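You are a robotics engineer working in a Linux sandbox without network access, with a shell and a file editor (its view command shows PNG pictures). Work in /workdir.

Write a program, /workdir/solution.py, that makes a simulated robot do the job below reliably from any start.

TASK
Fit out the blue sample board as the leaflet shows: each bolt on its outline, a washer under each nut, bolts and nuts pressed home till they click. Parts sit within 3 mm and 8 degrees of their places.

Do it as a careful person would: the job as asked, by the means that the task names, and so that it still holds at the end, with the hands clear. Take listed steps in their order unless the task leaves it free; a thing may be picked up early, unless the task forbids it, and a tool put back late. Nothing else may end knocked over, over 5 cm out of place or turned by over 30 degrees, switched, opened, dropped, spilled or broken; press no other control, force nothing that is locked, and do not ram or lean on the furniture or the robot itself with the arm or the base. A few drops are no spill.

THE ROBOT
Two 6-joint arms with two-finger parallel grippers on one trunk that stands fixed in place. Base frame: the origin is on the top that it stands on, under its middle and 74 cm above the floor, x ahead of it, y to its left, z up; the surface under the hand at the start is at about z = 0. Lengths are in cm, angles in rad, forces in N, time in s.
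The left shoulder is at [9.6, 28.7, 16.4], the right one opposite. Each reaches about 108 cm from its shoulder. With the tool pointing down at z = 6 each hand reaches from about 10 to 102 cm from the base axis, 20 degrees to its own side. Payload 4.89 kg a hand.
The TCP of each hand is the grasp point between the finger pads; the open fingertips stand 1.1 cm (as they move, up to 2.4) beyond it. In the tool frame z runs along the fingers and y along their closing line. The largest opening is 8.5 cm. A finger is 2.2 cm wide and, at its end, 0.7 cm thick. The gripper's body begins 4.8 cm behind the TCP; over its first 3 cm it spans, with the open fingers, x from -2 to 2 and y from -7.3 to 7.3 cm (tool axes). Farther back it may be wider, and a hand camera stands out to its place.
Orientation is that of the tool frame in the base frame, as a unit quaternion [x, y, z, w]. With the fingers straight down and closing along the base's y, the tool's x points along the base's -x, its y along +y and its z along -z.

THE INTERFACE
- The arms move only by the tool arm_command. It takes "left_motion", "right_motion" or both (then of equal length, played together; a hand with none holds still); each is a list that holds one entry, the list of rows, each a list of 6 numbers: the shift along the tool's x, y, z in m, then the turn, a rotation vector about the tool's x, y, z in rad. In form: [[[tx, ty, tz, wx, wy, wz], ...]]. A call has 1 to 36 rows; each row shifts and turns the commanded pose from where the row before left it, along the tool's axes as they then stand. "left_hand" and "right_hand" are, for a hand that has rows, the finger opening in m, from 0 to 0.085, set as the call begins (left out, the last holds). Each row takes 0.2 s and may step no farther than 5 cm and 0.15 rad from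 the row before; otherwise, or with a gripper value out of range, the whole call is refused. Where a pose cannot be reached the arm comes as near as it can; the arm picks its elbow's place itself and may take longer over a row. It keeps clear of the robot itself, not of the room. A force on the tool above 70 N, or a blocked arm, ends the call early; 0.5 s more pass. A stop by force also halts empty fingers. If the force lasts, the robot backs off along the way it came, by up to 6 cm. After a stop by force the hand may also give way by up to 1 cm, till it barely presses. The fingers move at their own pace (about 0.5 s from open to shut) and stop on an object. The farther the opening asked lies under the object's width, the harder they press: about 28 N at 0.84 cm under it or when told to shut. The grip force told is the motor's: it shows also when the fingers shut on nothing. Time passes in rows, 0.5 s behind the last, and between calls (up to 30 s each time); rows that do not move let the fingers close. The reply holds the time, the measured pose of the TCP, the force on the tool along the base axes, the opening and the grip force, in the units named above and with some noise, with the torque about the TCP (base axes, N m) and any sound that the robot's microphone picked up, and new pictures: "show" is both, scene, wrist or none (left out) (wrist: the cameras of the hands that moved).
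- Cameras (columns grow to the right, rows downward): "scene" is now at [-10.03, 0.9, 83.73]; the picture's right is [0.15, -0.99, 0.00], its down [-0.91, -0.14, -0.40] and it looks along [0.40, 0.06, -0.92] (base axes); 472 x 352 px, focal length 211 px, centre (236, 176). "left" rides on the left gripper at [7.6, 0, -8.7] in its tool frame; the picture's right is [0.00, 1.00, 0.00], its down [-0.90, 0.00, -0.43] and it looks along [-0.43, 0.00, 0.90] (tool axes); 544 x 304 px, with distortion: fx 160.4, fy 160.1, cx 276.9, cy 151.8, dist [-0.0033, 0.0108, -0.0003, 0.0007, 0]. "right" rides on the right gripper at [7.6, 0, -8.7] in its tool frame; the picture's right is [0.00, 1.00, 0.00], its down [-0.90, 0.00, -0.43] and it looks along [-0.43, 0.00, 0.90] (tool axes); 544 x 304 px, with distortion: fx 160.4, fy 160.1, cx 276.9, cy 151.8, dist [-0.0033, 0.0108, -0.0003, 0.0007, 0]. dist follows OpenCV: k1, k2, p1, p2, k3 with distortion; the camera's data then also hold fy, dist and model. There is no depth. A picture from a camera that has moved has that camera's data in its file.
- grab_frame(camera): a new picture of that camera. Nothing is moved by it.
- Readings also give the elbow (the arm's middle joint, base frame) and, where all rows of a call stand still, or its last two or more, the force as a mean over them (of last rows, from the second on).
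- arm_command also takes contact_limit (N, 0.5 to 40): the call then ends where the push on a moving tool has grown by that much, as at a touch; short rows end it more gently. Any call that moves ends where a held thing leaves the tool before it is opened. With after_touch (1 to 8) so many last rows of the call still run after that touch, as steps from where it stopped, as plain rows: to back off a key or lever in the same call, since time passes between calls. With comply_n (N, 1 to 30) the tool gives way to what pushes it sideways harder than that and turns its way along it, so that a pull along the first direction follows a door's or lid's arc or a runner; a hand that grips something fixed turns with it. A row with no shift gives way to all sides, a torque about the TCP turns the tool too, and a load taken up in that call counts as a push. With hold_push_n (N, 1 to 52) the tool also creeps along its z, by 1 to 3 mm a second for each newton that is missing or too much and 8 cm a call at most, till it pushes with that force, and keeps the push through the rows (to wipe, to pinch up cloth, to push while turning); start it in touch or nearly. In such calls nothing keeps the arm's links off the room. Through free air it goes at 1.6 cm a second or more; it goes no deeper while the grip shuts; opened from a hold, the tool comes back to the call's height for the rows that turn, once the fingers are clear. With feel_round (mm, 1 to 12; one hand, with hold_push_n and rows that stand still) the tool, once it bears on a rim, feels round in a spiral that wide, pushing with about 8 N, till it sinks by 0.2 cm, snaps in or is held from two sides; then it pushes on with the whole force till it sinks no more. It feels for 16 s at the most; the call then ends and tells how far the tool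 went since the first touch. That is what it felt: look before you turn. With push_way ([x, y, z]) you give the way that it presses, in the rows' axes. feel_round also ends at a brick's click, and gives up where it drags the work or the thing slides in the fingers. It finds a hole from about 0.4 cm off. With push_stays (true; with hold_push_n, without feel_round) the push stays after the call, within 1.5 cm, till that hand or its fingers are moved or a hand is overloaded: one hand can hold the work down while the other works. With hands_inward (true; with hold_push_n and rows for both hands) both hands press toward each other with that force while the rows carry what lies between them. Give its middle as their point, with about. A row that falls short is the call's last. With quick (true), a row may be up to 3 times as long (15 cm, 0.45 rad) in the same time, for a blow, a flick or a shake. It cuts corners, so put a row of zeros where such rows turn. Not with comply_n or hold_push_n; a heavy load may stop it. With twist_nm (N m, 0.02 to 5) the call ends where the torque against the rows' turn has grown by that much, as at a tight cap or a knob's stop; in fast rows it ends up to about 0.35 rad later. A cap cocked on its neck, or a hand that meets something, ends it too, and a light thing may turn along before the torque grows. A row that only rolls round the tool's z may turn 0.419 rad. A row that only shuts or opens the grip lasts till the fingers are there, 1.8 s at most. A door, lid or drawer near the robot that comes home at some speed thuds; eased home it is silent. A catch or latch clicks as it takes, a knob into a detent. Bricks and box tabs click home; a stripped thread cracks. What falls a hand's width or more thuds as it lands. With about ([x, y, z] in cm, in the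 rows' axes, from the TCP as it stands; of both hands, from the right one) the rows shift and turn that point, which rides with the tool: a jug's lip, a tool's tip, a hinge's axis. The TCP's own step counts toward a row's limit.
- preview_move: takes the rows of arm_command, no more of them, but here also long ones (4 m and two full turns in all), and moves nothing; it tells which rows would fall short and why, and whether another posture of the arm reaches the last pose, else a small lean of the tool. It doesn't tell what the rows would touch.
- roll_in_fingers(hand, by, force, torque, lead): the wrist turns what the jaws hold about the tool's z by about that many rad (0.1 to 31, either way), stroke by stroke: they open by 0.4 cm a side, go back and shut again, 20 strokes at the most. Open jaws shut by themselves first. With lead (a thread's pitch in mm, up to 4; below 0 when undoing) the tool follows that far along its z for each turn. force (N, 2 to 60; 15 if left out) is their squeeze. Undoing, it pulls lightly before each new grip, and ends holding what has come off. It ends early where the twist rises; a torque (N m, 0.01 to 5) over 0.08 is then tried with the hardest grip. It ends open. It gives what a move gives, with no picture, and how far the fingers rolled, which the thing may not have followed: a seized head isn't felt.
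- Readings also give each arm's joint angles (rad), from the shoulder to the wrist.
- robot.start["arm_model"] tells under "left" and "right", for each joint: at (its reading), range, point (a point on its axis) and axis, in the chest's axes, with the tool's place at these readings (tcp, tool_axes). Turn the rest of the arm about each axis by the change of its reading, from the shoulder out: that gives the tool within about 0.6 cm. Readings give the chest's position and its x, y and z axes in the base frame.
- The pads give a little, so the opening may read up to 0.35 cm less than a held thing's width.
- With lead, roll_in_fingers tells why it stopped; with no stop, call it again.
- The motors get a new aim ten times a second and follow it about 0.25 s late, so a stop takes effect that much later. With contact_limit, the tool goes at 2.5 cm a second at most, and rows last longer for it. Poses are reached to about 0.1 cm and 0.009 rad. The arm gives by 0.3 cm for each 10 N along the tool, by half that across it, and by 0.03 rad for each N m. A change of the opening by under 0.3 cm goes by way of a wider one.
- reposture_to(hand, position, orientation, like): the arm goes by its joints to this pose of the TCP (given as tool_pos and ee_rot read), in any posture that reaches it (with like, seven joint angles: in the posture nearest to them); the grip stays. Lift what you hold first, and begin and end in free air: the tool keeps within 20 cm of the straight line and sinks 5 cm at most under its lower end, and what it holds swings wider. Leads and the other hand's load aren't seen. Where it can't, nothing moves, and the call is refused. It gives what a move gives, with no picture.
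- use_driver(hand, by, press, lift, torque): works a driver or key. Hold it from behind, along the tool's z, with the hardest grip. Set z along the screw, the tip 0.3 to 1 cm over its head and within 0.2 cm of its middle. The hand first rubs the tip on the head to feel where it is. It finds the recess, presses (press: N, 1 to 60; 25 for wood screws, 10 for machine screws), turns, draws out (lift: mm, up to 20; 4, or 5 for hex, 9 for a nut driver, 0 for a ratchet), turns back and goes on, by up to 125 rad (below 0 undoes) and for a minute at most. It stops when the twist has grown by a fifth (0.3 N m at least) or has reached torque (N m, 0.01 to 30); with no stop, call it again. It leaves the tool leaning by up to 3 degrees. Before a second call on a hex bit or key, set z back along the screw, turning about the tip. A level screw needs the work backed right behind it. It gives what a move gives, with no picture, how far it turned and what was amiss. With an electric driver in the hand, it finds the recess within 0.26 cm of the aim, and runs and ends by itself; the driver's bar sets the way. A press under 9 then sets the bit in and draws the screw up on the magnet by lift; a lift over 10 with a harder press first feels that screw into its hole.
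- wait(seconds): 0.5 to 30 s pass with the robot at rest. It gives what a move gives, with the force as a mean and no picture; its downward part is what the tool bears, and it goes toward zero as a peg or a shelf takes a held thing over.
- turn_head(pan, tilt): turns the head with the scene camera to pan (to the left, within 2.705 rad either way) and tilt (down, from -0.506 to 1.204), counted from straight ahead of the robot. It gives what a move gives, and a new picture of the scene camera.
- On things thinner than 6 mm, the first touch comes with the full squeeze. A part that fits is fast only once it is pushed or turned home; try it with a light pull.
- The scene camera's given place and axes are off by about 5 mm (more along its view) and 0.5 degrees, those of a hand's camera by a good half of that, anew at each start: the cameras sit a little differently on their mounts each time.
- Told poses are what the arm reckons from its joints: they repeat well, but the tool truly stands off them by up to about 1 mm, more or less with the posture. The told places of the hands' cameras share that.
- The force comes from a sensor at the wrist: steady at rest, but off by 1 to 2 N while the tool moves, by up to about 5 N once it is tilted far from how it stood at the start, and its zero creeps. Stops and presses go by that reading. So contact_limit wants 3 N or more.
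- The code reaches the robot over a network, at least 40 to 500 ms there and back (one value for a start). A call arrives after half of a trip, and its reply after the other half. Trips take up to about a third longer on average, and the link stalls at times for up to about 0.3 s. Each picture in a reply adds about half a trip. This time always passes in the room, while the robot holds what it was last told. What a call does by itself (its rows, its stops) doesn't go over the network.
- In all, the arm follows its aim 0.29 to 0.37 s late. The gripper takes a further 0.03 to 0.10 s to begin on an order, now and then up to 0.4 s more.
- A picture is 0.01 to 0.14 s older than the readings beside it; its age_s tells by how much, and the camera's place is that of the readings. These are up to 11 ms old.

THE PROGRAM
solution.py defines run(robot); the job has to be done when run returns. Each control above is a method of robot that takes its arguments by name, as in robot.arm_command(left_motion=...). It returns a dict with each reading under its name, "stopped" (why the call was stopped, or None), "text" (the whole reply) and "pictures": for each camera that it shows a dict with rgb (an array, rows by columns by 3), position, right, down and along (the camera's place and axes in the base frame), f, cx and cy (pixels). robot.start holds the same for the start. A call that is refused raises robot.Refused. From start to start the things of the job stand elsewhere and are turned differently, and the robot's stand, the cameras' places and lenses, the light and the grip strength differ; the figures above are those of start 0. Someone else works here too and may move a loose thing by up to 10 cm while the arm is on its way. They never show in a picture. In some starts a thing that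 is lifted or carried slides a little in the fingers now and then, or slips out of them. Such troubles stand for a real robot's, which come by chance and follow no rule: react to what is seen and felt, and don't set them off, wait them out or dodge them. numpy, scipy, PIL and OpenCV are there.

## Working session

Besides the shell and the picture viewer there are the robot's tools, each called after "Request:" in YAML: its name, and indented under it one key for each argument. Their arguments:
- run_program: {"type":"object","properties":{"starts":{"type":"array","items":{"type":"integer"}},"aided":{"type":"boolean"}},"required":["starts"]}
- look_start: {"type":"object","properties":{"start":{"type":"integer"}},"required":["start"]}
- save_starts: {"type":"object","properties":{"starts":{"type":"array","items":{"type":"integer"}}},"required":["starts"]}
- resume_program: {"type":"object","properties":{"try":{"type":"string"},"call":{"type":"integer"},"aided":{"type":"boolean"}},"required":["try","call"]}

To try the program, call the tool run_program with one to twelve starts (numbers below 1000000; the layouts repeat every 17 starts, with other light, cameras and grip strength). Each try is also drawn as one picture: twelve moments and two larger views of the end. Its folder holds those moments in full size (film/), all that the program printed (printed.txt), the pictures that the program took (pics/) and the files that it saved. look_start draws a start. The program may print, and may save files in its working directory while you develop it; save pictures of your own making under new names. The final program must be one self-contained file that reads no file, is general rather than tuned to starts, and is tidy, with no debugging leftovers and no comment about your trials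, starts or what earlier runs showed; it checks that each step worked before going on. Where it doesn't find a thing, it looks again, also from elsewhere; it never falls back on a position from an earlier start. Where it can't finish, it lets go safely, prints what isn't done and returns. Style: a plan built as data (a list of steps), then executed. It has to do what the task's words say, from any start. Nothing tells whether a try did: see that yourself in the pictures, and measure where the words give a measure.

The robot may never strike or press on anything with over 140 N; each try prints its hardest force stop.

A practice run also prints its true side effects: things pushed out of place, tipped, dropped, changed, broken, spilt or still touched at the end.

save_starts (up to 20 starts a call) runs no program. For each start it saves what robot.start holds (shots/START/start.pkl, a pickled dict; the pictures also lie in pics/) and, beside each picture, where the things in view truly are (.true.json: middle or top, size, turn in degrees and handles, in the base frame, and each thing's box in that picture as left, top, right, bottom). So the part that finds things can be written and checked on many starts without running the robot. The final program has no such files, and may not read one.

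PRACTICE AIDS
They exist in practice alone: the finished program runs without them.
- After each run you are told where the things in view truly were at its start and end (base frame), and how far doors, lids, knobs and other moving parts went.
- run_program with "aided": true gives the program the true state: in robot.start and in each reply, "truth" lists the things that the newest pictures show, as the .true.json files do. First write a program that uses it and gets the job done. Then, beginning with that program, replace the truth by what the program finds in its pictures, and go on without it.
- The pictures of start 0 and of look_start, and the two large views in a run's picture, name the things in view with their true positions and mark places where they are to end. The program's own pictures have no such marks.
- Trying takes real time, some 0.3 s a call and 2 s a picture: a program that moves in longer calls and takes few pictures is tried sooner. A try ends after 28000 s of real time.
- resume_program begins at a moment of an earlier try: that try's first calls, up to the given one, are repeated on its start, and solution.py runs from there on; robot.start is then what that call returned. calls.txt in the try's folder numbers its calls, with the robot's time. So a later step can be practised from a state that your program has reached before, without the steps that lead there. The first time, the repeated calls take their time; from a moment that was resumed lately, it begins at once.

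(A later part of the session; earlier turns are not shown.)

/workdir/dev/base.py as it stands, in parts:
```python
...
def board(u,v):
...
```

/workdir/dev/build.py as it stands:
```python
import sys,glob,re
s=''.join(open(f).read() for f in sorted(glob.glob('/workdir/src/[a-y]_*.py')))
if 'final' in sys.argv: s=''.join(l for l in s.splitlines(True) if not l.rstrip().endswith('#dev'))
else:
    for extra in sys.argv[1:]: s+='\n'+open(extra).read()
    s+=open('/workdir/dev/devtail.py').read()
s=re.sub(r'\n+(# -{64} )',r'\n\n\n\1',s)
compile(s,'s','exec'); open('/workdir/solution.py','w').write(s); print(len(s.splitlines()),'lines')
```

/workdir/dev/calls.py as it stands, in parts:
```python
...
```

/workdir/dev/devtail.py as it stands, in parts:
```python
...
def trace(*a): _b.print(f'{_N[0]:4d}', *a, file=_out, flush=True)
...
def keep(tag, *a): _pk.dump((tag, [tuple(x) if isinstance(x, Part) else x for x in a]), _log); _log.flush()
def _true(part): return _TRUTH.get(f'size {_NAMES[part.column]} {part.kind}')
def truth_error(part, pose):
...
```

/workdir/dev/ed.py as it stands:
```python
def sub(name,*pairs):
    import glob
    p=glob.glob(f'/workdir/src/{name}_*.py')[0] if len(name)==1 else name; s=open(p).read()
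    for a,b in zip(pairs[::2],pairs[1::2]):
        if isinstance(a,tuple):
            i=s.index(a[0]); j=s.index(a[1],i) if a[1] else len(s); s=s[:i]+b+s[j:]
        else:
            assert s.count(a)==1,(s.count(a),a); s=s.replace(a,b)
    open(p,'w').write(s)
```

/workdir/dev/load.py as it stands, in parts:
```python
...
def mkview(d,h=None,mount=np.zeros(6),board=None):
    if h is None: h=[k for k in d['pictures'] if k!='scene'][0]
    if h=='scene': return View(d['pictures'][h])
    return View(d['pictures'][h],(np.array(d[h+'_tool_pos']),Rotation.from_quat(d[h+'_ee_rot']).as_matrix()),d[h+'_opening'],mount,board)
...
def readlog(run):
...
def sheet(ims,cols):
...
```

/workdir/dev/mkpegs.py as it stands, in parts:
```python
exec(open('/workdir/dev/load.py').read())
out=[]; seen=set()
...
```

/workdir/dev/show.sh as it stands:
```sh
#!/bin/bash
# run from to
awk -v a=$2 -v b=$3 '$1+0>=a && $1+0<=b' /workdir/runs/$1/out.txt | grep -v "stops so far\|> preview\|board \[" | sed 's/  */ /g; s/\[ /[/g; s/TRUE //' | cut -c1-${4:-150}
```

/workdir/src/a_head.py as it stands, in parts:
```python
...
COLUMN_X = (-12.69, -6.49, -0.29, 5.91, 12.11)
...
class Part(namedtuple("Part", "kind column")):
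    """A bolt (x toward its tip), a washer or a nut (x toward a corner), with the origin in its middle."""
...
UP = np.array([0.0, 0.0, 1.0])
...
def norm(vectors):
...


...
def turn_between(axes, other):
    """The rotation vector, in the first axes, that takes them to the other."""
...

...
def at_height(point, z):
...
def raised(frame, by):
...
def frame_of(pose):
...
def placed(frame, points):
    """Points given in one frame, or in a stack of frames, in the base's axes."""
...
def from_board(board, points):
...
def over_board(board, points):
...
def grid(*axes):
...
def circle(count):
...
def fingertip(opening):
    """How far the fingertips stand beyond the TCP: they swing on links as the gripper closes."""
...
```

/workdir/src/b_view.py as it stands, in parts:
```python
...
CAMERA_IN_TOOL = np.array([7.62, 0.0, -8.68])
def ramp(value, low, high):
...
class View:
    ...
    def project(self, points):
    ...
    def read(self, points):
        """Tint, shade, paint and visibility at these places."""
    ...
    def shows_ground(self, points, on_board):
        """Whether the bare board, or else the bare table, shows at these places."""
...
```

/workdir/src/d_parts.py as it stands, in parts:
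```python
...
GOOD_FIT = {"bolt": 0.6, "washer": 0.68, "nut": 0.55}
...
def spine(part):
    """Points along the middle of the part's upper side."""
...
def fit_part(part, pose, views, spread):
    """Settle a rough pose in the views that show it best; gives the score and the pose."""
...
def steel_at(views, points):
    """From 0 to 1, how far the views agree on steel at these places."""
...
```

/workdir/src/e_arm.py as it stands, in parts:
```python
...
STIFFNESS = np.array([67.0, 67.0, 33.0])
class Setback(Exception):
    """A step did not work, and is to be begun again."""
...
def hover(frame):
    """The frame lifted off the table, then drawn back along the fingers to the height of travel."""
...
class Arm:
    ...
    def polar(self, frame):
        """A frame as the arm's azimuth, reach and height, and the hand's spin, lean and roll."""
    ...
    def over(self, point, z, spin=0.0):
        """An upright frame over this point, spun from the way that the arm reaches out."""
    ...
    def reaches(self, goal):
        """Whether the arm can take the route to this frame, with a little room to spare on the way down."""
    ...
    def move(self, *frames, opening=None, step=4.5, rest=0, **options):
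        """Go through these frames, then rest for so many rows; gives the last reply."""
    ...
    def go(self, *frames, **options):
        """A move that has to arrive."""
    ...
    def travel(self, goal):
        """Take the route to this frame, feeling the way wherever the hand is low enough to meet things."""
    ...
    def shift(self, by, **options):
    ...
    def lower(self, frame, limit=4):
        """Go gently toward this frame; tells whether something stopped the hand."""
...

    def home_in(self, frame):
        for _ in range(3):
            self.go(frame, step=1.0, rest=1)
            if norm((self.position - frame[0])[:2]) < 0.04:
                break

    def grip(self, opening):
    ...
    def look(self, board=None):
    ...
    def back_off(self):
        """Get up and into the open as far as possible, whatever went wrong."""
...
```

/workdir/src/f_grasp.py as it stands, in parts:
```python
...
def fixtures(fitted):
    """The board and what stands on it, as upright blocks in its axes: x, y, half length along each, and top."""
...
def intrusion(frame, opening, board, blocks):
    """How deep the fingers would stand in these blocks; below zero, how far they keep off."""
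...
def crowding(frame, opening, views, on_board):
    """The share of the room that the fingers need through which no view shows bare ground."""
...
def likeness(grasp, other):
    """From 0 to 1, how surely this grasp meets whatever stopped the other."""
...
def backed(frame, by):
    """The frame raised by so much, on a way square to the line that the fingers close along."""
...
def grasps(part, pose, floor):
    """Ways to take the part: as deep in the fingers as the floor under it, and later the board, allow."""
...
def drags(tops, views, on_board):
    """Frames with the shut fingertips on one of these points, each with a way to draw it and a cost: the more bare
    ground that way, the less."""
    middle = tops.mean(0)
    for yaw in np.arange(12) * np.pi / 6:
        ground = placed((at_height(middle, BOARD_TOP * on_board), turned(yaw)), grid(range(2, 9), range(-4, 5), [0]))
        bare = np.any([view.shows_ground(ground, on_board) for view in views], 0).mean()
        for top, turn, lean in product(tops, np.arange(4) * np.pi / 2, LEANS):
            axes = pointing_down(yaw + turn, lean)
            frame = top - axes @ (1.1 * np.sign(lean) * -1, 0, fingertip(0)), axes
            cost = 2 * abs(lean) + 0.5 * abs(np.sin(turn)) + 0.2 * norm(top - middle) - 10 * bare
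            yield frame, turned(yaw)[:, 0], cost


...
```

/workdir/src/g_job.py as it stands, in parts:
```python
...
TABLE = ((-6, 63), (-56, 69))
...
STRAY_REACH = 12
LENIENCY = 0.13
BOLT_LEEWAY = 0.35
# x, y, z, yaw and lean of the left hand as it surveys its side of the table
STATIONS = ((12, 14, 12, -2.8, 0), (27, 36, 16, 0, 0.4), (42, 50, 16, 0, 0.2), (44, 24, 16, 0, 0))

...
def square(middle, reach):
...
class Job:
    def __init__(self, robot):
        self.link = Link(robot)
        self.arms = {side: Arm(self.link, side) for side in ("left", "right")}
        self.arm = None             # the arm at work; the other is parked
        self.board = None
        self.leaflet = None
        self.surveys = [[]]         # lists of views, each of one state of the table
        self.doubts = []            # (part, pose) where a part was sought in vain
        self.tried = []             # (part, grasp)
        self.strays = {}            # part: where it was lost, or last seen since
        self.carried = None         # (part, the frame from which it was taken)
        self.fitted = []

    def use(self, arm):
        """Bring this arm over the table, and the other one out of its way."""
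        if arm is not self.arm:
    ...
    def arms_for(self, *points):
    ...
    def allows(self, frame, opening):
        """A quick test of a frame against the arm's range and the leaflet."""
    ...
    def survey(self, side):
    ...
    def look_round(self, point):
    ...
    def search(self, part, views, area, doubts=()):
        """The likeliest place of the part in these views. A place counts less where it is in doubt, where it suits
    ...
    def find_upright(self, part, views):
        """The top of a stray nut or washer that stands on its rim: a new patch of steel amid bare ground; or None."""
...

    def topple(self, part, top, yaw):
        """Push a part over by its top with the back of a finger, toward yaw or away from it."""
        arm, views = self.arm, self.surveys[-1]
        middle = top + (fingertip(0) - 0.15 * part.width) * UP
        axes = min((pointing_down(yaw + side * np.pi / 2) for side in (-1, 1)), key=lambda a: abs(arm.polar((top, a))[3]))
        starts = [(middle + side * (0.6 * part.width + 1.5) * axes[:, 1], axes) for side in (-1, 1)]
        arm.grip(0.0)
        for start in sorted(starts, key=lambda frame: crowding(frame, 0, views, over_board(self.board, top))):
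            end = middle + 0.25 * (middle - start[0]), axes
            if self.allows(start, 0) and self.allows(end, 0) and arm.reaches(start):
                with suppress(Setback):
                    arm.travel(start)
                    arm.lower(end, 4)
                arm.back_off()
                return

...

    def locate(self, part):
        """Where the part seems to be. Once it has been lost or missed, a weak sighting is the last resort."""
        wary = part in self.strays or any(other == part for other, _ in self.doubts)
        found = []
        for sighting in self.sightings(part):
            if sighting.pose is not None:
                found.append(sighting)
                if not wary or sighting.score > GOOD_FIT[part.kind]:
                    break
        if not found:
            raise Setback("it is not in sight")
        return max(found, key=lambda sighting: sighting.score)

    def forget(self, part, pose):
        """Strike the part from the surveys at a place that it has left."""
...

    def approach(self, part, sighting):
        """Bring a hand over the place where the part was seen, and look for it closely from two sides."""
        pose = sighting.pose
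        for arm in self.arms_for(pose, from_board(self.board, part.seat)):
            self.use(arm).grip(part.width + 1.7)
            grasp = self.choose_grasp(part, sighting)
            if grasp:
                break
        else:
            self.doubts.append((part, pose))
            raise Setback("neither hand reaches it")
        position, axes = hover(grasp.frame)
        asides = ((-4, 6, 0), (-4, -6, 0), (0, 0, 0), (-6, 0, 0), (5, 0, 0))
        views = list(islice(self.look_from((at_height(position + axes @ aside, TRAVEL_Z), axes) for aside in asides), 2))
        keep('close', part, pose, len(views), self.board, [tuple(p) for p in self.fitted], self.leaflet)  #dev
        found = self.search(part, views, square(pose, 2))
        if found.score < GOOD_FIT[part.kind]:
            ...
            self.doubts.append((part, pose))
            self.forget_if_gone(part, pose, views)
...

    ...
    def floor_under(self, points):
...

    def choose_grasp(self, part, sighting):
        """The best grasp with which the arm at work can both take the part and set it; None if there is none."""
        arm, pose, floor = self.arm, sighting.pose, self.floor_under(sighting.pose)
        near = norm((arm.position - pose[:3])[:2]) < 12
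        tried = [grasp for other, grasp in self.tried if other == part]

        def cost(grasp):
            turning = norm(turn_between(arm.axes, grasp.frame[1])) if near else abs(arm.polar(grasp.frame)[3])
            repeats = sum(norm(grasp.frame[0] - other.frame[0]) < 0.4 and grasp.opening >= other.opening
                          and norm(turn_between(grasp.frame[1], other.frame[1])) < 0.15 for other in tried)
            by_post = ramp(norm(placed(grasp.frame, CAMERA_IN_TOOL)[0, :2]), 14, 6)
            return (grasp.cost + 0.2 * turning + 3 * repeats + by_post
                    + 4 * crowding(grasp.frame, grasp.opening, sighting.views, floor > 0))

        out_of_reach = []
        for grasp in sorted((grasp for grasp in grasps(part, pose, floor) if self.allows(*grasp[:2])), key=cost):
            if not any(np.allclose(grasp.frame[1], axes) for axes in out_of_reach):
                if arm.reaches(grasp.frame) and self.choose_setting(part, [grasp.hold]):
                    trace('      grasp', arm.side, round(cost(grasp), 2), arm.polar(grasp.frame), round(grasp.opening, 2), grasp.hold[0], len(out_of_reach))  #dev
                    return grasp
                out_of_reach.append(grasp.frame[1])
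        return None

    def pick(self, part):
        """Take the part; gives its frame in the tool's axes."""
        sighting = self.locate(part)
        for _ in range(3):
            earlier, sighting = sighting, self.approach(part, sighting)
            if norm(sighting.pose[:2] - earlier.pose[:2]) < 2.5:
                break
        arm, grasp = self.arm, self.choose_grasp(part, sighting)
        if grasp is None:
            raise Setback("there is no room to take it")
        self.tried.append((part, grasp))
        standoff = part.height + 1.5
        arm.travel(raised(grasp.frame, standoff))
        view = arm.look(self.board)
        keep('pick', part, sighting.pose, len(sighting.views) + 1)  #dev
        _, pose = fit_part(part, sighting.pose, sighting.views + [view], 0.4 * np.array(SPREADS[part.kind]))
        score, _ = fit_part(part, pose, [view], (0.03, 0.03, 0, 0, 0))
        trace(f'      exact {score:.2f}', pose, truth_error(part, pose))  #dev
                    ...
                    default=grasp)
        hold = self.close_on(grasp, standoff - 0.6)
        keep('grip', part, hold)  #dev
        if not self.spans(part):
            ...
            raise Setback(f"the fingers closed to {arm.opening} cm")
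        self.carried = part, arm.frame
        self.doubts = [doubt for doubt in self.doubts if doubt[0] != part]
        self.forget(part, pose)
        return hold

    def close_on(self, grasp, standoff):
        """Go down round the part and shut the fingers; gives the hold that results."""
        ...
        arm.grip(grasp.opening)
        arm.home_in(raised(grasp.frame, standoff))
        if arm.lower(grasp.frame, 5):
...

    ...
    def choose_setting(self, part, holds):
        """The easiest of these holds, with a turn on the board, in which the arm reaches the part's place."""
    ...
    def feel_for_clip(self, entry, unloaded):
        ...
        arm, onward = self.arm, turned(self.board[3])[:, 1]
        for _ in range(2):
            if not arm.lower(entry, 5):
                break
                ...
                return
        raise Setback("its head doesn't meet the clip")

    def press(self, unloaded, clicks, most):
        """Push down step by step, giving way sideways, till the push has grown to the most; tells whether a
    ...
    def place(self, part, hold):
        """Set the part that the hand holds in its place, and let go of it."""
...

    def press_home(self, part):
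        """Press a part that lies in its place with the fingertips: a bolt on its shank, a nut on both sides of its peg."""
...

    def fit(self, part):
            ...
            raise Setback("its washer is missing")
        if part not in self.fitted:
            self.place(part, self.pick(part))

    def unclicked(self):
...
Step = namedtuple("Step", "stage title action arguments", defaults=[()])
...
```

```bash
cd /workdir && cat > /tmp/e.py <<'E'
exec(open('/workdir/dev/ed.py').read())
sub('f','(1.1 * np.sign(lean) * -1, 0, fingertip(0))','(-1.1 * np.sign(lean), 0, fingertip(0))')
sub('e','''    def home_in(self, frame):
        for _ in range(3):
            self.go(frame, step=1.0, rest=1)
''','''    def home_in(self, frame, **options):
        for _ in range(3):
            self.go(frame, step=1.0, rest=1, **options)
''')
sub('g',
'''        self.tried = []             # (part, grasp)
''','''        self.tried = {}             # part: the grasps that have failed since it was last moved
''',
('    def topple(self','    def locate(self'),
'''    def drag(self, part, tops, views):
        """Set the shut fingertips on one of these points of a part, and draw it toward bare ground: that frees it
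        from an edge, or tips it over where it stands on its rim. Tells whether there was room for that."""
        arm, blocks = self.use(self.arms_for(tops[0])[0]), fixtures(self.fitted)
        arm.grip(0.0)
        options = sorted(drags(tops, views, over_board(self.board, tops.mean(0))), key=lambda option: option[2])
        free = ((frame, way) for frame, way, _ in options
                if all(self.allows(end, 0) and intrusion(end, 0, self.board, blocks) < -0.1
                       for end in (frame, (frame[0] + DRAG * way, frame[1]))))
        frame, way = next((option for option in islice(free, 20) if arm.reaches(option[0])), (None, None))
        if frame is None:
            return False
        arm.travel(raised(frame, 2))
        unloaded = arm.force
        if arm.lower(raised(frame, -0.6)):
            self.press(unloaded, self.link.clicks, 0)
        trace('      drag', part, arm.polar(frame), way, arm.position - frame[0], arm.force - unloaded)  #dev
        arm.shift(DRAG * way, step=0.4, contact_limit=15)
        trace('      dragged', arm.position - frame[0], arm.force - unloaded)  #dev
        self.strays[part] = tops.mean(0) + DRAG * way
        self.tried.pop(part, None)
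        arm.back_off()
        return True

    def search_round(self, part):
        views = self.look_round(self.strays[part])
        keep('stray', part, self.strays[part], len(views), self.board, [tuple(p) for p in self.fitted], self.leaflet)  #dev
        return self.search(part, views, square(self.strays[part], STRAY_REACH), self.doubts)

    def sightings(self, part):
        """What shows of the part round the place where it was lost, then in the surveys at hand, then in new ones,
        and last after tipping over what stands on its rim."""
        near = self.search_round(part) if part in self.strays else None
        if near:
            yield near
        yield max((self.search(part, views, TABLE, self.doubts) for views in self.surveys[:1] + self.surveys[1:][-2:]),
                  key=lambda sighting: sighting.score)
        self.surveys.append([])
        for arm in self.arms_for():
            self.survey(arm.side)
            yield self.search(part, self.surveys[-1], TABLE, self.doubts)
        for _ in range(2 if near and part.kind != "bolt" else 0):
            top = self.find_upright(part, near.views)
            if top is not None and self.drag(part, top[None], near.views):
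                near = self.search_round(part)
                yield near

    def fell_in_place(self, part):
        """Whether this is a washer that was lost over its own peg and lies round it."""
        ring = from_board(self.board, part.seat + spine(part))
        return (part.kind == "washer" and part in self.strays and norm((ring.mean(0) - self.strays[part])[:2]) < 3
                and np.mean([steel_at([view], ring) for view in self.look_round(self.strays[part])]) > 0.48)

''',
('    def approach(self','        position, axes = hover(grasp.frame)'),
'''    def approach(self, part, pose, grasp):
        """Bring the hand over the place where the part was seen, and look for it closely from two sides."""
''',
('    def choose_grasp(self','        standoff = part.height + 1.5'),
'''    def choose_grasp(self, part, sighting):
        """The best grasp with which the arm at work can both take the part and set it; None if there is none."""
        arm, pose, floor, blocks = self.arm, sighting.pose, self.floor_under(sighting.pose), fixtures(self.fitted)
        near = norm((arm.position - pose[:3])[:2]) < 12
        if floor:
            blocks = blocks[1:]

        def cost(grasp):
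            turning = norm(turn_between(arm.axes, grasp.frame[1])) if near else abs(arm.polar(grasp.frame)[3])
            repeats = sum(likeness(grasp, other) for other in self.tried.get(part, ()))
            by_post = ramp(norm(placed(grasp.frame, CAMERA_IN_TOOL)[0, :2]), 14, 6)
            return (grasp.cost + 0.2 * turning + 5 * repeats + by_post
                    + 4 * ramp(intrusion(*grasp[:2], self.board, blocks), -0.25, 0.1)
                    + 4 * crowding(*grasp[:2], sighting.views, floor > 0))

        free = (grasp for grasp in grasps(part, pose, floor)
                if self.allows(*grasp[:2]) and intrusion(*grasp[:2], self.board, blocks) < 0.1)
        out_of_reach = []
        for grasp in sorted(free, key=cost):
            if not any(np.allclose(grasp.frame[1], axes) for axes in out_of_reach):
                if arm.reaches(grasp.frame) and self.choose_setting(part, [grasp.hold]):
                    trace('      grasp', arm.side, round(cost(grasp), 2), arm.polar(grasp.frame), round(grasp.opening, 2), grasp.hold[0], len(out_of_reach), round(intrusion(*grasp[:2], self.board, blocks), 2))  #dev
                    return grasp
                out_of_reach.append(grasp.frame[1])
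        return None

    def find_grasp(self, part):
        """A close sighting of the part, and a grasp for the arm then at work. A part that leaves the fingers no
        room, or has escaped them twice, is first drawn into the open."""
        sighting, close = self.locate(part), False
        for _ in range(8):
            pose = sighting.pose
            for arm in self.arms_for() if close else self.arms_for(pose, from_board(self.board, part.seat)):
                self.use(arm).grip(part.width + 1.7)
                grasp = self.choose_grasp(part, sighting)
                if grasp:
                    break
            if grasp is None or close and part in self.strays and len(self.tried.get(part, ())) > 1:
                tops = placed(frame_of(pose), spine(part)[::3])
                if sighting.score > GOOD_FIT[part.kind] and self.drag(part, tops, sighting.views):
                    self.forget(part, pose)
                    sighting, close = self.locate(part), False
                    continue
            if grasp is None:
                self.doubts.append((part, pose))
                break
            if close:
                return sighting, grasp
            sighting = self.approach(part, pose, grasp)
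            close = norm(sighting.pose[:2] - pose[:2]) < 2.5
        raise Setback("neither hand has room to take it")

    def pick(self, part):
        """Take the part; gives its frame in the tool's axes."""
        sighting, grasp = self.find_grasp(part)
        arm = self.arm
        self.tried.setdefault(part, []).append(grasp)
''',
'arm.travel(raised(grasp.frame, standoff))','arm.travel(backed(grasp.frame, standoff))',
'''        hold = self.close_on(grasp, standoff - 0.6)
''','''        hold = self.close_on(part, grasp, standoff - 0.6)
''',
'''        self.carried = part, arm.frame
''','''        self.carried = part, arm.frame
        del self.tried[part]
''',
'def close_on(self, grasp, standoff):','def close_on(self, part, grasp, standoff):',
'arm.home_in(raised(grasp.frame, standoff))','arm.home_in(backed(grasp.frame, standoff), contact_limit=5)',
'''        if part not in self.fitted:
            self.place(part, self.pick(part))
''','''        if self.fell_in_place(part):
            self.note_fitted(part)
        if part not in self.fitted:
            self.place(part, self.pick(part))
''',
'''        self.carried = None
        self.strays.pop(part, None)
        self.fitted.append(part)
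        arm.travel(hover(arm.frame))
''','''        self.note_fitted(part)
        arm.travel(hover(arm.frame))
''',
'''    def press_home(self''','''    def note_fitted(self, part):
        self.carried = None
        self.strays.pop(part, None)
        self.fitted.append(part)

    def press_home(self''',
'''BOLT_LEEWAY = 0.35
''','''BOLT_LEEWAY = 0.35
DRAG = 3.5
''',
('        for _ in range(2):\n            if not arm.lower(entry, 5)','        raise Setback("its head doesn'),
'''        for frame in (entry, raised(entry, -0.5)):
            if arm.lower(frame, 5):
                arm.lower(frame, 5)
            for step in (BOLT_LEEWAY - 0.1, 0.12, 0.12, 0.12, 0.12, 0.12):
                arm.shift(step * onward, rest=2)
                push = (unloaded - arm.force) @ onward
                trace('      slide', round((arm.position - entry[0]) @ onward - BOLT_LEEWAY, 2), round(arm.position[2] - entry[0][2], 2), round(push, 1))  #dev
                if push > 3:
                    arm.shift(-(push / STIFFNESS[0] + 0.1) * onward, rest=1)
                    return
''')
E
python3 /tmp/e.py
cat > dev/x5.py <<'E'
# dev only: lay washers on the floor and try ways of closing on them
_CAP = [900]
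def _lay(self, part):
    hold = self.pick(part); arm = self.arm
    spot = from_board(self.board, (COLUMN_X[part.column] * 0.5, -7.5, 0)) if False else None
    views = self.surveys[0]
    cand = grid(np.arange(22, 45, 2.), np.arange(-30, -12, 2.), [0])
    ring = np.vstack([circle(12) * r for r in (1, 2.5, 4, 5.5)])
    spot = max(cand, key=lambda c: np.any([v.shows_ground(c + ring, False) for v in views], 0).mean() - 9 * any(norm(c - o) < 6 for o in _spots))
    _spots.append(spot)
    p, a = arm.over(spot, 0); frame = (spot + part.height / 2 * UP - a @ hold[0] + 0.55 * UP, a)
    arm.travel(raised(frame, 1)); arm.lower(frame); arm.grip(part.width + 1.1); self.carried = None
    modes = [(0.03, 0.25), (0.03, 0.5), (0.08, 0.25), (-0.05, 0.25), (0.03, 0.9), (0.03, 0.12)]
    k0 = int(self.board[0] * 100)
    for k in range(4):
        rise, under = modes[(k0 + k + 2 * part.column) % 6]
        arm.travel(raised(frame, 1.3)); view = arm.look(self.board); 
        score, pose = fit_part(part, np.array([*spot[:2], part.height / 2, 0, 0]), [view], (0.4, 0.4, 0, 0, 0))
        unloaded = arm.force
        goal = (at_height(pose, fingertip(part.width)), a)
        arm.home_in(raised(goal, 0.6)); arm.grip(part.width + 0.5); arm.lower(raised(goal, -0.4), 4); arm.move(rest=3)
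        load = arm.force - unloaded; z0 = arm.position[2]
        trace('      floor', part, truth_error(part, pose), round(z0 - goal[0][2], 2), load)
        arm.shift((load[2] / STIFFNESS[2] + rise) * UP, rest=3)
        trace('      risen', round(arm.position[2] - z0, 2), arm.force - unloaded)
        r = arm.move(opening=part.width - under, rest=4)
        o1, f1, l1 = arm.opening, r[arm.side + '_grasp_force'], arm.force - unloaded
        arm.shift(1.0 * UP, rest=2); arm.shift((4, 0, 0)); r = arm.shift((-4, 0, 0), rest=2); arm.look()
        trace('      RESULT', part, 'rise', rise, 'under', under, 'open', round(o1 - part.width, 2), f1, l1, '->', round(arm.opening - part.width, 2), r[arm.side + '_grasp_force'], 'z', _true(part)['centre'][2], _true(part)['tilt'])
        arm.go((at_height(arm.position, z0 + 0.1), a), rest=1); arm.grip(part.width + 1.1); spot = at_height(_true(part)['centre'], 0); frame = (at_height(spot, frame[0][2]), a)
    arm.back_off()
_spots = []
PLAN = PLAN[:3] + [Step('w', f'lay {c}', _lay, (Part('washer', c),)) for c in (4, 2, 1, 0)]
ATTEMPTS, PASSES = 1, 1
E
python3 dev/build.py dev/x5.py
```

```text
1638 lines
```

Request:
run_program:
  starts: [3,8,9,12]
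  aided: true

```text
start 3: the program ran to its end; ended at 543 s after 281 calls; force stops 0; side effects: none; picture: runs/016_start3/film.png
truly, at the start (base frame, cm): blue sample board middle [33.5, 3.0, 2.7], turned -90.0 degrees; size ten washer middle [37.9, -36.3, 2.7], turned -79.0 degrees; size twelve washer middle [36.0, -26.9, 2.7], turned -79.0 degrees; size sixteen washer middle [38.8, -41.0, 2.8], turned -79.0 degrees; size twenty washer middle [35.1, -22.1, 2.8], turned -79.0 degrees; size twenty-four washer middle [37.0, -31.6, 2.8], turned -79.0 degrees; size ten nut middle [46.9, -22.6, 0.4], turned 129.0 degrees; size ten bolt middle [35.5, 40.1, 2.3], turned -90.0 degrees; size twelve bolt middle [29.9, 21.7, 0.8], turned -96.0 degrees; size sixteen nut middle [56.4, -23.9, 0.7], turned 65.0 degrees; size sixteen bolt middle [41.1, 46.9, 1.0], turned 180.0 degrees; size twenty nut middle [15.2, -3.5, 0.8], turned -127.0 degrees; size twenty bolt middle [46.3, 30.7, 1.3], turned -88.0 degrees; size twenty-four nut middle [17.0, -18.7, 1.0], turned -112.0 degrees; leaflet middle [61.4, 3.0, 13.3], turned -90.0 degrees; washer board middle [37.0, -31.6, 1.6], turned -79.0 degrees
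truly, at the end (base frame, cm): blue sample board middle [33.5, 3.0, 2.7], turned -90.0 degrees; size ten washer middle [37.9, -36.3, 2.7], turned -78.0 degrees; size twelve washer middle [28.0, -29.9, 0.1], turned -170.0 degrees; size sixteen washer middle [22.0, -23.9, 0.2], turned 31.0 degrees; size twenty washer middle [35.0, -22.2, 2.8], turned -79.0 degrees; size twenty-four washer middle [38.7, -31.7, 3.7], turned -88.0 degrees; size ten nut middle [46.9, -22.6, 0.4], turned 129.0 degrees; size ten bolt middle [35.5, 40.1, 2.3], turned -90.0 degrees; size twelve bolt middle [29.9, 21.7, 0.8], turned -96.0 degrees; size sixteen nut middle [56.4, -23.9, 0.7], turned 65.0 degrees; size sixteen bolt middle [41.1, 46.9, 1.0], turned 180.0 degrees; size twenty nut middle [15.2, -3.5, 0.8], turned -127.0 degrees; size twenty bolt middle [46.3, 30.7, 1.3], turned -88.0 degrees; size twenty-four nut middle [17.0, -18.7, 1.0], turned -112.0 degrees; size twenty-four bolt middle [27.1, 44.0, 1.7], turned 171.0 degrees; washer board middle [36.8, -31.6, 1.6], turned -79.0 degrees

start 8: the program ran to its end; ended at 501 s after 263 calls; force stops 0; side effects: none; picture: runs/016_start8/film.png
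truly, at the start (base frame, cm): blue sample board middle [31.9, 2.5, 2.7], turned -91.0 degrees; size twenty washer middle [35.5, -21.3, 2.8], turned -83.0 degrees; size twenty-four washer middle [36.8, -30.8, 2.8], turned -83.0 degrees; size ten bolt middle [34.0, 39.9, 2.3], turned -92.0 degrees; size twelve bolt middle [45.6, 18.1, 0.8], turned 7.0 degrees; size sixteen bolt middle [45.1, 48.6, 1.0], turned -62.0 degrees; size twenty nut middle [57.6, -29.6, 0.8], turned -134.0 degrees; size twenty bolt middle [24.5, 35.2, 1.3], turned 14.0 degrees; size twenty-four nut middle [19.0, -36.9, 1.0], turned -106.0 degrees; size twenty-four bolt middle [47.2, 36.0, 1.7], turned -52.0 degrees; leaflet middle [59.9, -1.2, 13.3], turned -92.0 degrees; washer board middle [36.8, -30.8, 1.6], turned -83.0 degrees; bolt rest middle [33.8, 34.7, 2.2], turned -92.0 degrees
truly, at the end (base frame, cm): blue sample board middle [31.9, 2.5, 2.7], turned -91.0 degrees; size ten washer middle [37.4, -35.6, 2.7], turned -82.0 degrees; size twelve washer middle [28.0, -29.9, 0.1], turned -175.0 degrees; size sixteen washer middle [22.0, -24.1, 0.2], turned 25.0 degrees; size twenty washer middle [35.5, -21.3, 2.8], turned -83.0 degrees; size twenty-four washer middle [38.4, -31.0, 3.6], turned -91.0 degrees; size ten bolt middle [34.0, 39.9, 2.3], turned -92.0 degrees; size twelve nut middle [26.5, -39.9, 0.5], turned 146.0 degrees; size twelve bolt middle [45.6, 18.1, 0.8], turned 7.0 degrees; size sixteen nut middle [9.3, -21.2, 0.7], turned 105.0 degrees; size sixteen bolt middle [45.1, 48.6, 1.0], turned -62.0 degrees; size twenty nut middle [57.6, -29.6, 0.8], turned -134.0 degrees; size twenty bolt middle [24.5, 35.2, 1.3], turned 14.0 degrees; size twenty-four nut middle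 [19.0, -36.9, 1.0], turned -106.0 degrees; size twenty-four bolt middle [47.2, 36.0, 1.7], turned -52.0 degrees; washer board middle [36.7, -30.8, 1.6], turned -83.0 degrees

start 9: the program ran to its end; ended at 580 s after 322 calls; force stops 0; side effects: none; picture: runs/016_start9/film.png
truly, at the start (base frame, cm): blue sample board middle [33.5, 3.0, 2.7], turned -90.0 degrees; size ten washer middle [45.3, -37.0, 2.7], turned -94.0 degrees; size twelve washer middle [46.1, -27.5, 2.7], turned -94.0 degrees; size sixteen washer middle [45.0, -41.8, 2.8], turned -94.0 degrees; size twenty washer middle [46.5, -22.7, 2.8], turned -94.0 degrees; size twenty-four washer middle [45.7, -32.3, 2.8], turned -94.0 degrees; size ten bolt middle [34.7, 39.6, 2.3], turned -85.0 degrees; size twelve nut middle [48.3, -47.8, 0.5], turned 3.0 degrees; size twelve bolt middle [47.8, 44.6, 0.8], turned -32.0 degrees; size twenty nut middle [32.4, -18.2, 0.8], turned -63.0 degrees; size twenty bolt middle [46.7, 23.4, 1.3], turned -96.0 degrees; size twenty-four nut middle [17.0, -1.8, 1.0], turned 113.0 degrees; size twenty-four bolt middle [47.1, 32.2, 1.7], turned -121.0 degrees; leaflet middle [61.4, 3.0, 13.3], turned -90.0 degrees; washer board middle [45.7, -32.3, 1.6], turned -94.0 degrees; pivot nut middle [46.7, 48.8, 0.7], turned -65.0 degrees
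truly, at the end (base frame, cm): blue sample board middle [33.5, 3.0, 2.7], turned -90.0 degrees; size ten washer middle [28.1, -24.5, 0.1], turned -8.0 degrees; size twelve washer middle [28.0, -29.9, 0.1], turned -9.0 degrees; size sixteen washer middle [22.1, -24.0, 0.2], turned -171.0 degrees; size twenty washer middle [46.5, -22.7, 2.8], turned -94.0 degrees; size ten nut middle [33.9, -23.1, 0.4], turned -168.0 degrees; size ten bolt middle [34.7, 39.6, 2.3], turned -85.0 degrees; size twelve nut middle [48.3, -47.8, 0.5], turned 3.0 degrees; size twelve bolt middle [47.8, 44.6, 0.8], turned -32.0 degrees; size sixteen nut middle [17.5, -8.8, 0.7], turned 165.0 degrees; size sixteen bolt middle [24.2, 41.6, 1.0], turned 158.0 degrees; size twenty nut middle [32.4, -18.2, 0.8], turned -63.0 degrees; size twenty bolt middle [46.7, 23.4, 1.3], turned -96.0 degrees; size twenty-four nut middle [17.0, -1.8, 1.0], turned 113.0 degrees; size twenty-four bolt middle [47.1, 32.2, 1.7], turned -121.0 degrees; washer board middle [45.7, -32.3, 1.6], turned -94.0 degrees

start 12: the program ran to its end; ended at 718 s after 364 calls; force stops 0; side effects: none; picture: runs/016_start12/film.png
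truly, at the start (base frame, cm): blue sample board middle [20.1, 7.7, 2.7], turned -90.0 degrees; size ten washer middle [39.0, -23.3, 2.7], turned -89.0 degrees; size twelve washer middle [38.8, -13.7, 2.7], turned -89.0 degrees; size sixteen washer middle [39.1, -28.1, 2.8], turned -89.0 degrees; size twenty washer middle [38.7, -8.9, 2.8], turned -89.0 degrees; size twenty-four washer middle [38.9, -18.5, 2.8], turned -89.0 degrees; size ten bolt middle [33.6, 48.6, 2.3], turned -81.0 degrees; size twelve bolt middle [42.1, 44.6, 0.8], turned -73.0 degrees; size sixteen nut middle [55.1, -29.0, 0.7], turned 26.0 degrees; size twenty nut middle [42.6, -43.4, 0.8], turned -146.0 degrees; size twenty bolt middle [35.9, 33.8, 3.1], turned -81.0 degrees; size twenty-four nut middle [22.6, -18.4, 1.0], turned -142.0 degrees; size twenty-four bolt middle [21.9, 40.7, 1.7], turned -16.0 degrees; leaflet middle [54.7, -1.4, 13.3], turned -94.0 degrees; washer board middle [38.9, -18.5, 1.6], turned -89.0 degrees; bolt rest middle [34.4, 43.4, 2.2], turned -81.0 degrees
truly, at the end (base frame, cm): blue sample board middle [20.1, 7.7, 2.7], turned -90.0 degrees; size ten washer middle [27.9, -30.0, 0.1], turned 178.0 degrees; size twelve washer middle [26.2, -18.3, 0.1], turned -155.0 degrees; size sixteen washer middle [23.9, -24.0, 0.2], turned -15.0 degrees; size twenty washer middle [38.7, -8.9, 2.8], turned -89.0 degrees; size twenty-four washer middle [38.9, -18.5, 2.8], turned -89.0 degrees; size ten bolt middle [33.6, 48.6, 2.3], turned -81.0 degrees; size twelve bolt middle [42.1, 44.6, 0.8], turned -73.0 degrees; size sixteen nut middle [55.1, -29.0, 0.7], turned 26.0 degrees; size sixteen bolt middle [20.2, 51.4, 1.0], turned 82.0 degrees; size twenty nut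 middle [42.6, -43.4, 0.8], turned -146.0 degrees; size twenty bolt middle [35.9, 33.8, 3.1], turned -81.0 degrees; size twenty-four nut middle [22.6, -18.4, 1.0], turned -142.0 degrees; size twenty-four bolt middle [21.9, 40.7, 1.7], turned -16.0 degrees; washer board middle [38.9, -18.5, 1.6], turned -89.0 degrees; leaflet middle [54.7, -1.4, 13.3], turned -94.0 degrees
```

```bash
cd /workdir && grep -h "RESULT" runs/016*/out.txt | sed 's/  */ /g; s/\[ /[/g; s/ washer//' | cut -d' ' -f4- | sort -k5,5n -k3,3n -k1,1 | cut -c1-120 | head -60; grep "PRINT" runs/016*/out.txt | grep -v "Not done" | cut -c10-120; dev/show.sh 016_start12 45 110 | grep -v RESULT | head -20
```

```text
M10 rise 0.03 under 0.12 open -0.16 0.0 [0.7 -0.1 0. ] -> -0.16 0.0 z 0.1 0
M12 rise 0.03 under 0.12 open -0.14 0.1 [0. -0.7 -0.2] -> -0.14 0.0 z 0.1 0
M12 rise 0.03 under 0.12 open -0.17 0.0 [1. -0.4 0.2] -> -0.17 0.1 z 0.1 0
M12 rise 0.03 under 0.12 open 0.0 4.6 [-0.5 0.5 1.4] -> 0.0 4.8 z 1.1 0
M10 rise -0.05 under 0.25 open -0.24 0.2 [-0.2 0.2 0.1] -> -0.24 0.1 z 0.1 0
M10 rise -0.05 under 0.25 open -0.4 1.6 [-1.1 -0.6 7.2] -> -0.27 0.2 z 0.1 0
M12 rise -0.05 under 0.25 open -0.2 0.0 [-0.4 -0.1 1.6] -> -0.2 0.0 z 0.1 0
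M12 rise -0.05 under 0.25 open -0.24 0.0 [-0.7 0.1 2.4] -> -0.24 0.2 z 0.1 0
M16 rise -0.05 under 0.25 open -0.2 0.0 [-0.1 -0.1 0.1] -> -0.2 0.0 z 0.2 0
M16 rise -0.05 under 0.25 open 0.0 7.6 [-1.3 0.3 3.7] -> 0.0 7.6 z 1.0 0
M10 rise 0.03 under 0.25 open -0.24 0.0 [-0.4 0. 0. ] -> -0.24 0.1 z 0.1 0
M12 rise 0.03 under 0.25 open -0.24 0.1 [0.1 0.4 2.4] -> -0.24 0.0 z 0.1 0
M12 rise 0.03 under 0.25 open -0.28 0.0 [0.2 -0.2 0.2] -> -0.28 0.1 z 0.1 0
M12 rise 0.03 under 0.25 open -0.29 0.1 [-0.3 -0.3 0.2] -> -0.29 0.0 z 0.1 0
M12 rise 0.03 under 0.25 open 0.0 7.7 [-0.1 0.3 1.4] -> 0.0 6.9 z 1.1 0
M10 rise 0.08 under 0.25 open -0.24 0.5 [0.3 0.2 1.6] -> -0.24 0.1 z 0.1 0
M12 rise 0.08 under 0.25 open -0.2 0.0 [0. 0.2 -0.2] -> -0.2 0.1 z 0.1 0
M12 rise 0.08 under 0.25 open -0.2 0.1 [-0.8 0.8 4. ] -> -0.2 0.1 z 0.1 0
M12 rise 0.08 under 0.25 open -0.29 0.0 [0.1 -0.1 -0.2] -> -0.29 0.0 z 0.1 0
M16 rise 0.08 under 0.25 open -0.2 0.0 [-0.6 0.7 -0.5] -> -0.2 0.0 z 0.2 0
M16 rise 0.08 under 0.25 open 0.0 6.2 [0.2 0. -0.6] -> 0.0 6.1 z 1.1 0
M10 rise 0.03 under 0.5 open -0.4 4.0 [-0.8 1.4 5.5] -> -0.56 0.0 z 0.1 0
M12 rise 0.03 under 0.5 open -0.4 4.2 [-0.5 2.3 5.7] -> -0.52 0.0 z 0.1 0
M12 rise 0.03 under 0.5 open -0.47 0.0 [-0.9 -0.1 3.1] -> -0.47 0.0 z 0.1 0
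M12 rise 0.03 under 0.5 open -0.48 0.2 [-0.1 0.3 -0.2] -> -0.48 0.0 z 0.1 0
M16 rise 0.03 under 0.5 open -0.48 0.1 [0.2 -0.7 0. ] -> -0.45 0.1 z 0.2 0
M16 rise 0.03 under 0.5 open 0.0 16.1 [0. -0.3 0.4] -> 0.0 16.4 z 1.1 0
M10 rise 0.03 under 0.9 open -0.88 0.1 [-1.9 -0.6 8. ] -> -0.88 0.1 z 0.1 0
M10 rise 0.03 under 0.9 open -0.96 0.1 [0. 0.1 -0.2] -> -0.96 0.1 z 0.1 0
M12 rise 0.03 under 0.9 open -0.96 0.1 [0.2 -0.2 0.6] -> -0.96 0.1 z 0.1 0
M16 rise 0.03 under 0.9 open 0.0 32.6 [0.1 0.5 0.3] -> 0.0 33.0 z 1.1 0
start12/out.txt:  55 PRINT lay 4: the right arm fell short
start3/out.txt:  56 PRINT lay 4: the right arm fell short
start3/out.txt: 139 PRINT lay 2: the right arm fell short
start3/out.txt: 268 PRINT lay 0: the right arm was stopped
start8/out.txt:  56 PRINT lay 4: the right arm fell short
start8/out.txt: 121 PRINT lay 2: the right arm fell short
start8/out.txt: 250 PRINT lay 0: the right arm was stopped
start9/out.txt:  57 PRINT lay 4: the right arm fell short
start9/out.txt: 102 PRINT lay 2: the right arm fell short
 46 exact 0.88 [38.86 -18.4 2.96 0. 0. ] err [-0.04 0.1 0.16] yaw 0 tilt 0
 52 grip 4.4 miss [-0.03 0.02 0.01] F [0.3 0. 0.3]
 54 > arm_com ["right hand out of reach, approached as far as the arm can: row 16 (row 16: the arm would meet the robot's body; short by 1.8 cm and 0.
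 55 > arm_com ["right hand out of reach, approached as far as the arm can: row 1 (row 1: the arm would meet the robot's body; short by 1.9 cm and 0.0 
 55 PRINT lay 4: the right arm fell short
 63 LOST M24 washer [38.85 -18.37 4.56] 4.4
 68 lay 2
 68 candidate 0.84 0.84 rival 0.68 [39.07 -28.1 2.75 0. 0. ] err [-0.03 0. -0.05] yaw 0 tilt 0
 71 grasp right -0.33 [0.02 33.31 4.42 -1.59 0. 0. ] 4.1 [0. 0. 1.67] 0 -18.19
 77 candidate 0.88 0.88 rival 0.70 [39.07 -28.09 2.76 0. 0. ] err [-0.03 0.01 -0.04] yaw 0 tilt 0
 80 grasp right 0.28 [0.02 33.31 4.43 -1.06 0. 0. ] 4.1 [0. 0. 1.67] 0 -15.72
 83 exact 0.91 [39.08 -28.08 2.8 0. 0. ] err [-0.02 0.02 -0. ] yaw 0 tilt 0
 91 grip 3.0 miss [0.02 0.09 0.01] F [0.6 -0.6 0.7]
 104 floor M16 washer err [0.03 0.01 -0.05] yaw 0 tilt 0 -0.02 [0.2 0.2 0.2]
 105 risen 0.0 [-0.1 0.1 -0.1]
```

```bash
cd /workdir && grep -h " floor \|RESULT" runs/016_start12/out.txt runs/016_start9/out.txt| sed 's/  */ /g; s/\[ /[/g; s/ washer//; s/TRUE //; s/yaw -\?0 tilt 0//' | paste - - | cut -c1-170 | head -30; python3 dev/calls.py 016_start12 100-110 | cut -c1-200
```

```text
 104 floor M16 err [0.03 0.01 -0.05]  -0.02 [0.2 0.2 0.2]	 110 RESULT M16 rise 0.03 under 0.5 open 0.0 16.1 [0. -0.3 0.4] -> 0.0 16.4 z 1.1 0
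 122 floor M16 err [-0.01 -0.04 -0.05]  -0.01 [0.2 -0.2 -0.1]	 128 RESULT M16 rise 0.08 under 0.25 open 0.0 6.2 [0.2 0. -0.6] -> 0.0 6.1 z 1.1 0
 140 floor M16 err [0.02 -0.04 -0.05]  -0.01 [0. -0.1 -0.1]	 146 RESULT M16 rise -0.05 under 0.25 open 0.0 7.6 [-1.3 0.3 3.7] -> 0.0 7.6 z 1.0 0
 156 floor M16 err [0. -0.04 -0.05]  -0.03 [-0.4 -0.1 0.5]	 162 RESULT M16 rise 0.03 under 0.9 open 0.0 32.6 [0.1 0.5 0.3] -> 0.0 33.0 z 1.1 0
 204 floor M12 err [-0.04 -0.01 0.02]  -0.01 [0.1 0.1 0. ]	 210 RESULT M12 rise 0.03 under 0.12 open 0.0 4.6 [-0.5 0.5 1.4] -> 0.0 4.8 z 1.1 0
 220 floor M12 err [-0.04 0.03 0.02]  0.01 [0.2 0. 0.3]	 226 RESULT M12 rise 0.03 under 0.25 open 0.0 7.7 [-0.1 0.3 1.4] -> 0.0 6.9 z 1.1 0
 236 floor M12 err [-0.01 0.01 0.02]  -0.0 [0.4 0.5 -0.1]	 242 RESULT M12 rise 0.03 under 0.5 open -0.4 4.2 [-0.5 2.3 5.7] -> -0.52 0.0 z 0.1 0
 254 floor M12 err [0.04 -0. 0.02]  0.01 [0.5 0.3 0.2]	 260 RESULT M12 rise 0.08 under 0.25 open -0.2 0.1 [-0.8 0.8 4. ] -> -0.2 0.1 z 0.1 0
 302 floor M10 err [0.04 -0. 0. ]  0.32 [-0.4 0.3 0.1]	 308 RESULT M10 rise -0.05 under 0.25 open -0.24 0.2 [-0.2 0.2 0.1] -> -0.24 0.1 z 0.1 0
 318 floor M10 err [0.04 0.03 0. ]  0.47 [0.1 -0.1 -0.2]	 324 RESULT M10 rise 0.03 under 0.9 open -0.96 0.1 [0. 0.1 -0.2] -> -0.96 0.1 z 0.1 0
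 334 floor M10 err [0.04 0.04 0. ]  0.28 [0.7 -0.1 0.3]	 340 RESULT M10 rise 0.03 under 0.12 open -0.16 0.0 [0.7 -0.1 0. ] -> -0.16 0.0 z 0.1 0
 352 floor M10 err [0.06 0.01 0. ]  0.27 [-0.2 0. -0.1]	 358 RESULT M10 rise 0.03 under 0.25 open -0.24 0.0 [-0.4 0. 0. ] -> -0.24 0.1 z 0.1 0
 145 floor M12 err [-0.03 -0. 0.02]  0.18 [-0.6 0.1 0.6]	 151 RESULT M12 rise -0.05 under 0.25 open -0.24 0.0 [-0.7 0.1 2.4] -> -0.24 0.2 z 0.1 0
 163 floor M12 err [-0.01 -0.02 0.02]  0.3 [0.2 -0.7 -0.5]	 169 RESULT M12 rise 0.03 under 0.9 open -0.96 0.1 [0.2 -0.2 0.6] -> -0.96 0.1 z 0.1 0
 179 floor M12 err [0.01 -0.02 0.02]  0.32 [1.4 -0.3 0.3]	 185 RESULT M12 rise 0.03 under 0.12 open -0.17 0.0 [1. -0.4 0.2] -> -0.17 0.1 z 0.1 0
 197 floor M12 err [0.01 -0.03 0.02]  0.1 [-0.5 -0.1 0.2]	 203 RESULT M12 rise 0.03 under 0.25 open -0.24 0.1 [0.1 0.4 2.4] -> -0.24 0.0 z 0.1 0
 258 floor M10 err [-0.01 0.04 0. ]  0.02 [0. 0.7 0.2]	 264 RESULT M10 rise 0.03 under 0.5 open -0.4 4.0 [-0.8 1.4 5.5] -> -0.56 0.0 z 0.1 0
 276 floor M10 err [-0.06 0.04 0. ]  0.01 [0.8 0. -0.3]	 282 RESULT M10 rise 0.08 under 0.25 open -0.24 0.5 [0.3 0.2 1.6] -> -0.24 0.1 z 0.1 0
 294 floor M10 err [-0.05 0.03 0. ]  0.02 [0.8 0.4 0. ]	 300 RESULT M10 rise -0.05 under 0.25 open -0.4 1.6 [-1.1 -0.6 7.2] -> -0.27 0.2 z 0.1 0
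 310 floor M10 err [-0.05 0.02 0. ]  0.02 [0.8 -0.1 -0.2]	 316 RESULT M10 rise 0.03 under 0.9 open -0.88 0.1 [-1.9 -0.6 8. ] -> -0.88 0.1 z 0.1 0
--
100 r 1 [0. 0. 0.] {'show': 'wrist'} p [24.01, -24.0, 3.6] F [0.6, -0.2, 0.4] T [0.01, 0.07, 0.02] o 4.16 0.1 
101 r 2 [-0.02  0.    0.68] {} p [24.03, -23.97, 2.94] F [0.5, 0.2, 0.3] T [-0.04, 0.07, 0.02] o 4.16 0.0 
102 r 3 [0. 0. 0.] {'hand': 0.035} p [24.03, -23.97, 2.94] F [0.6, 0.3, 0.7] T [-0.05, 0.08, 0.03] o 3.56 0.1 
103 r 6 [ 0.   -0.03  1.02] {'conta': 4} p [24.05, -23.99, 2.3] F [0.9, 0.1, 0.8] T [-0.02, 0.1, 0.02] o 3.56 0.1 ['stopped in row 6 (right hand): touch; the ']
104 r 3 [0. 0. 0.] {} p [24.05, -23.98, 2.3] F [0.8, 0.0, 0.6] T [0.01, 0.1, 0.03] o 3.56 0.1 
105 r 4 [ 0.   -0.   -0.04] {} p [24.05, -23.98, 2.3] F [0.5, -0.1, 0.3] T [0.0, 0.06, 0.02] o 3.56 0.0 
106 r 4 [0. 0. 0.] {'hand': 0.025} p [24.04, -23.99, 2.36] F [0.6, -0.5, 0.8] T [0.04, 0.08, 0.02] o 3.0 16.1 
107 r 3 [-0. -0. -1.] {} p [24.02, -23.99, 3.36] F [0.7, 0.2, -0.2] T [-0.06, 0.09, 0.01] o 3.0 16.8 
108 r 1 [-3.89 -0.92  0.02] {} p [28.06, -23.97, 3.26] F [0.3, 0.1, 0.1] T [-0.05, 0.02, 0.02] o 3.0 16.0 
109 r 3 [ 3.89  0.93 -0.  ] {} p [24.03, -23.97, 3.3] F [0.9, 0.2, -0.3] T [-0.04, 0.12, 0.01] o 3.0 16.4 
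110 r 1 [0. 0. 0.] {'show': 'wrist'} p [24.04, -23.97, 3.3] F [1.0, -0.1, -0.2] T [0.01, 0.13, 0.01] o 3.0 16.0 
```

```bash
cd /workdir && cat > /tmp/c.py <<'E'
exec(open('/workdir/dev/load.py').read())
L=readlog('/workdir/runs/016_start12'); C=[(x[0],x[3]) for t,x in L if t=='call' and x[3].get('pictures') and x[0]>95]
ims=[]
for n,d in C[:6]:
    v=mkview(d,'right'); tip=v.tool[0]+v.tool[1]@(0,0,2.3)
    c=v.project(tip); A=np.array([[5,0,250-5*c[0]],[0,5,150-5*c[1]]],float)
    im=cv2.warpAffine(d['pictures']['right']['rgb'],A,(500,300),flags=cv2.INTER_CUBIC)[...,::-1].copy(); cv2.putText(im,str(n),(3,12),0,.45,(0,255,255),1); ims.append(im)
sheet(ims,3)
E
python3 /tmp/c.py
```

```text
(no output)
```

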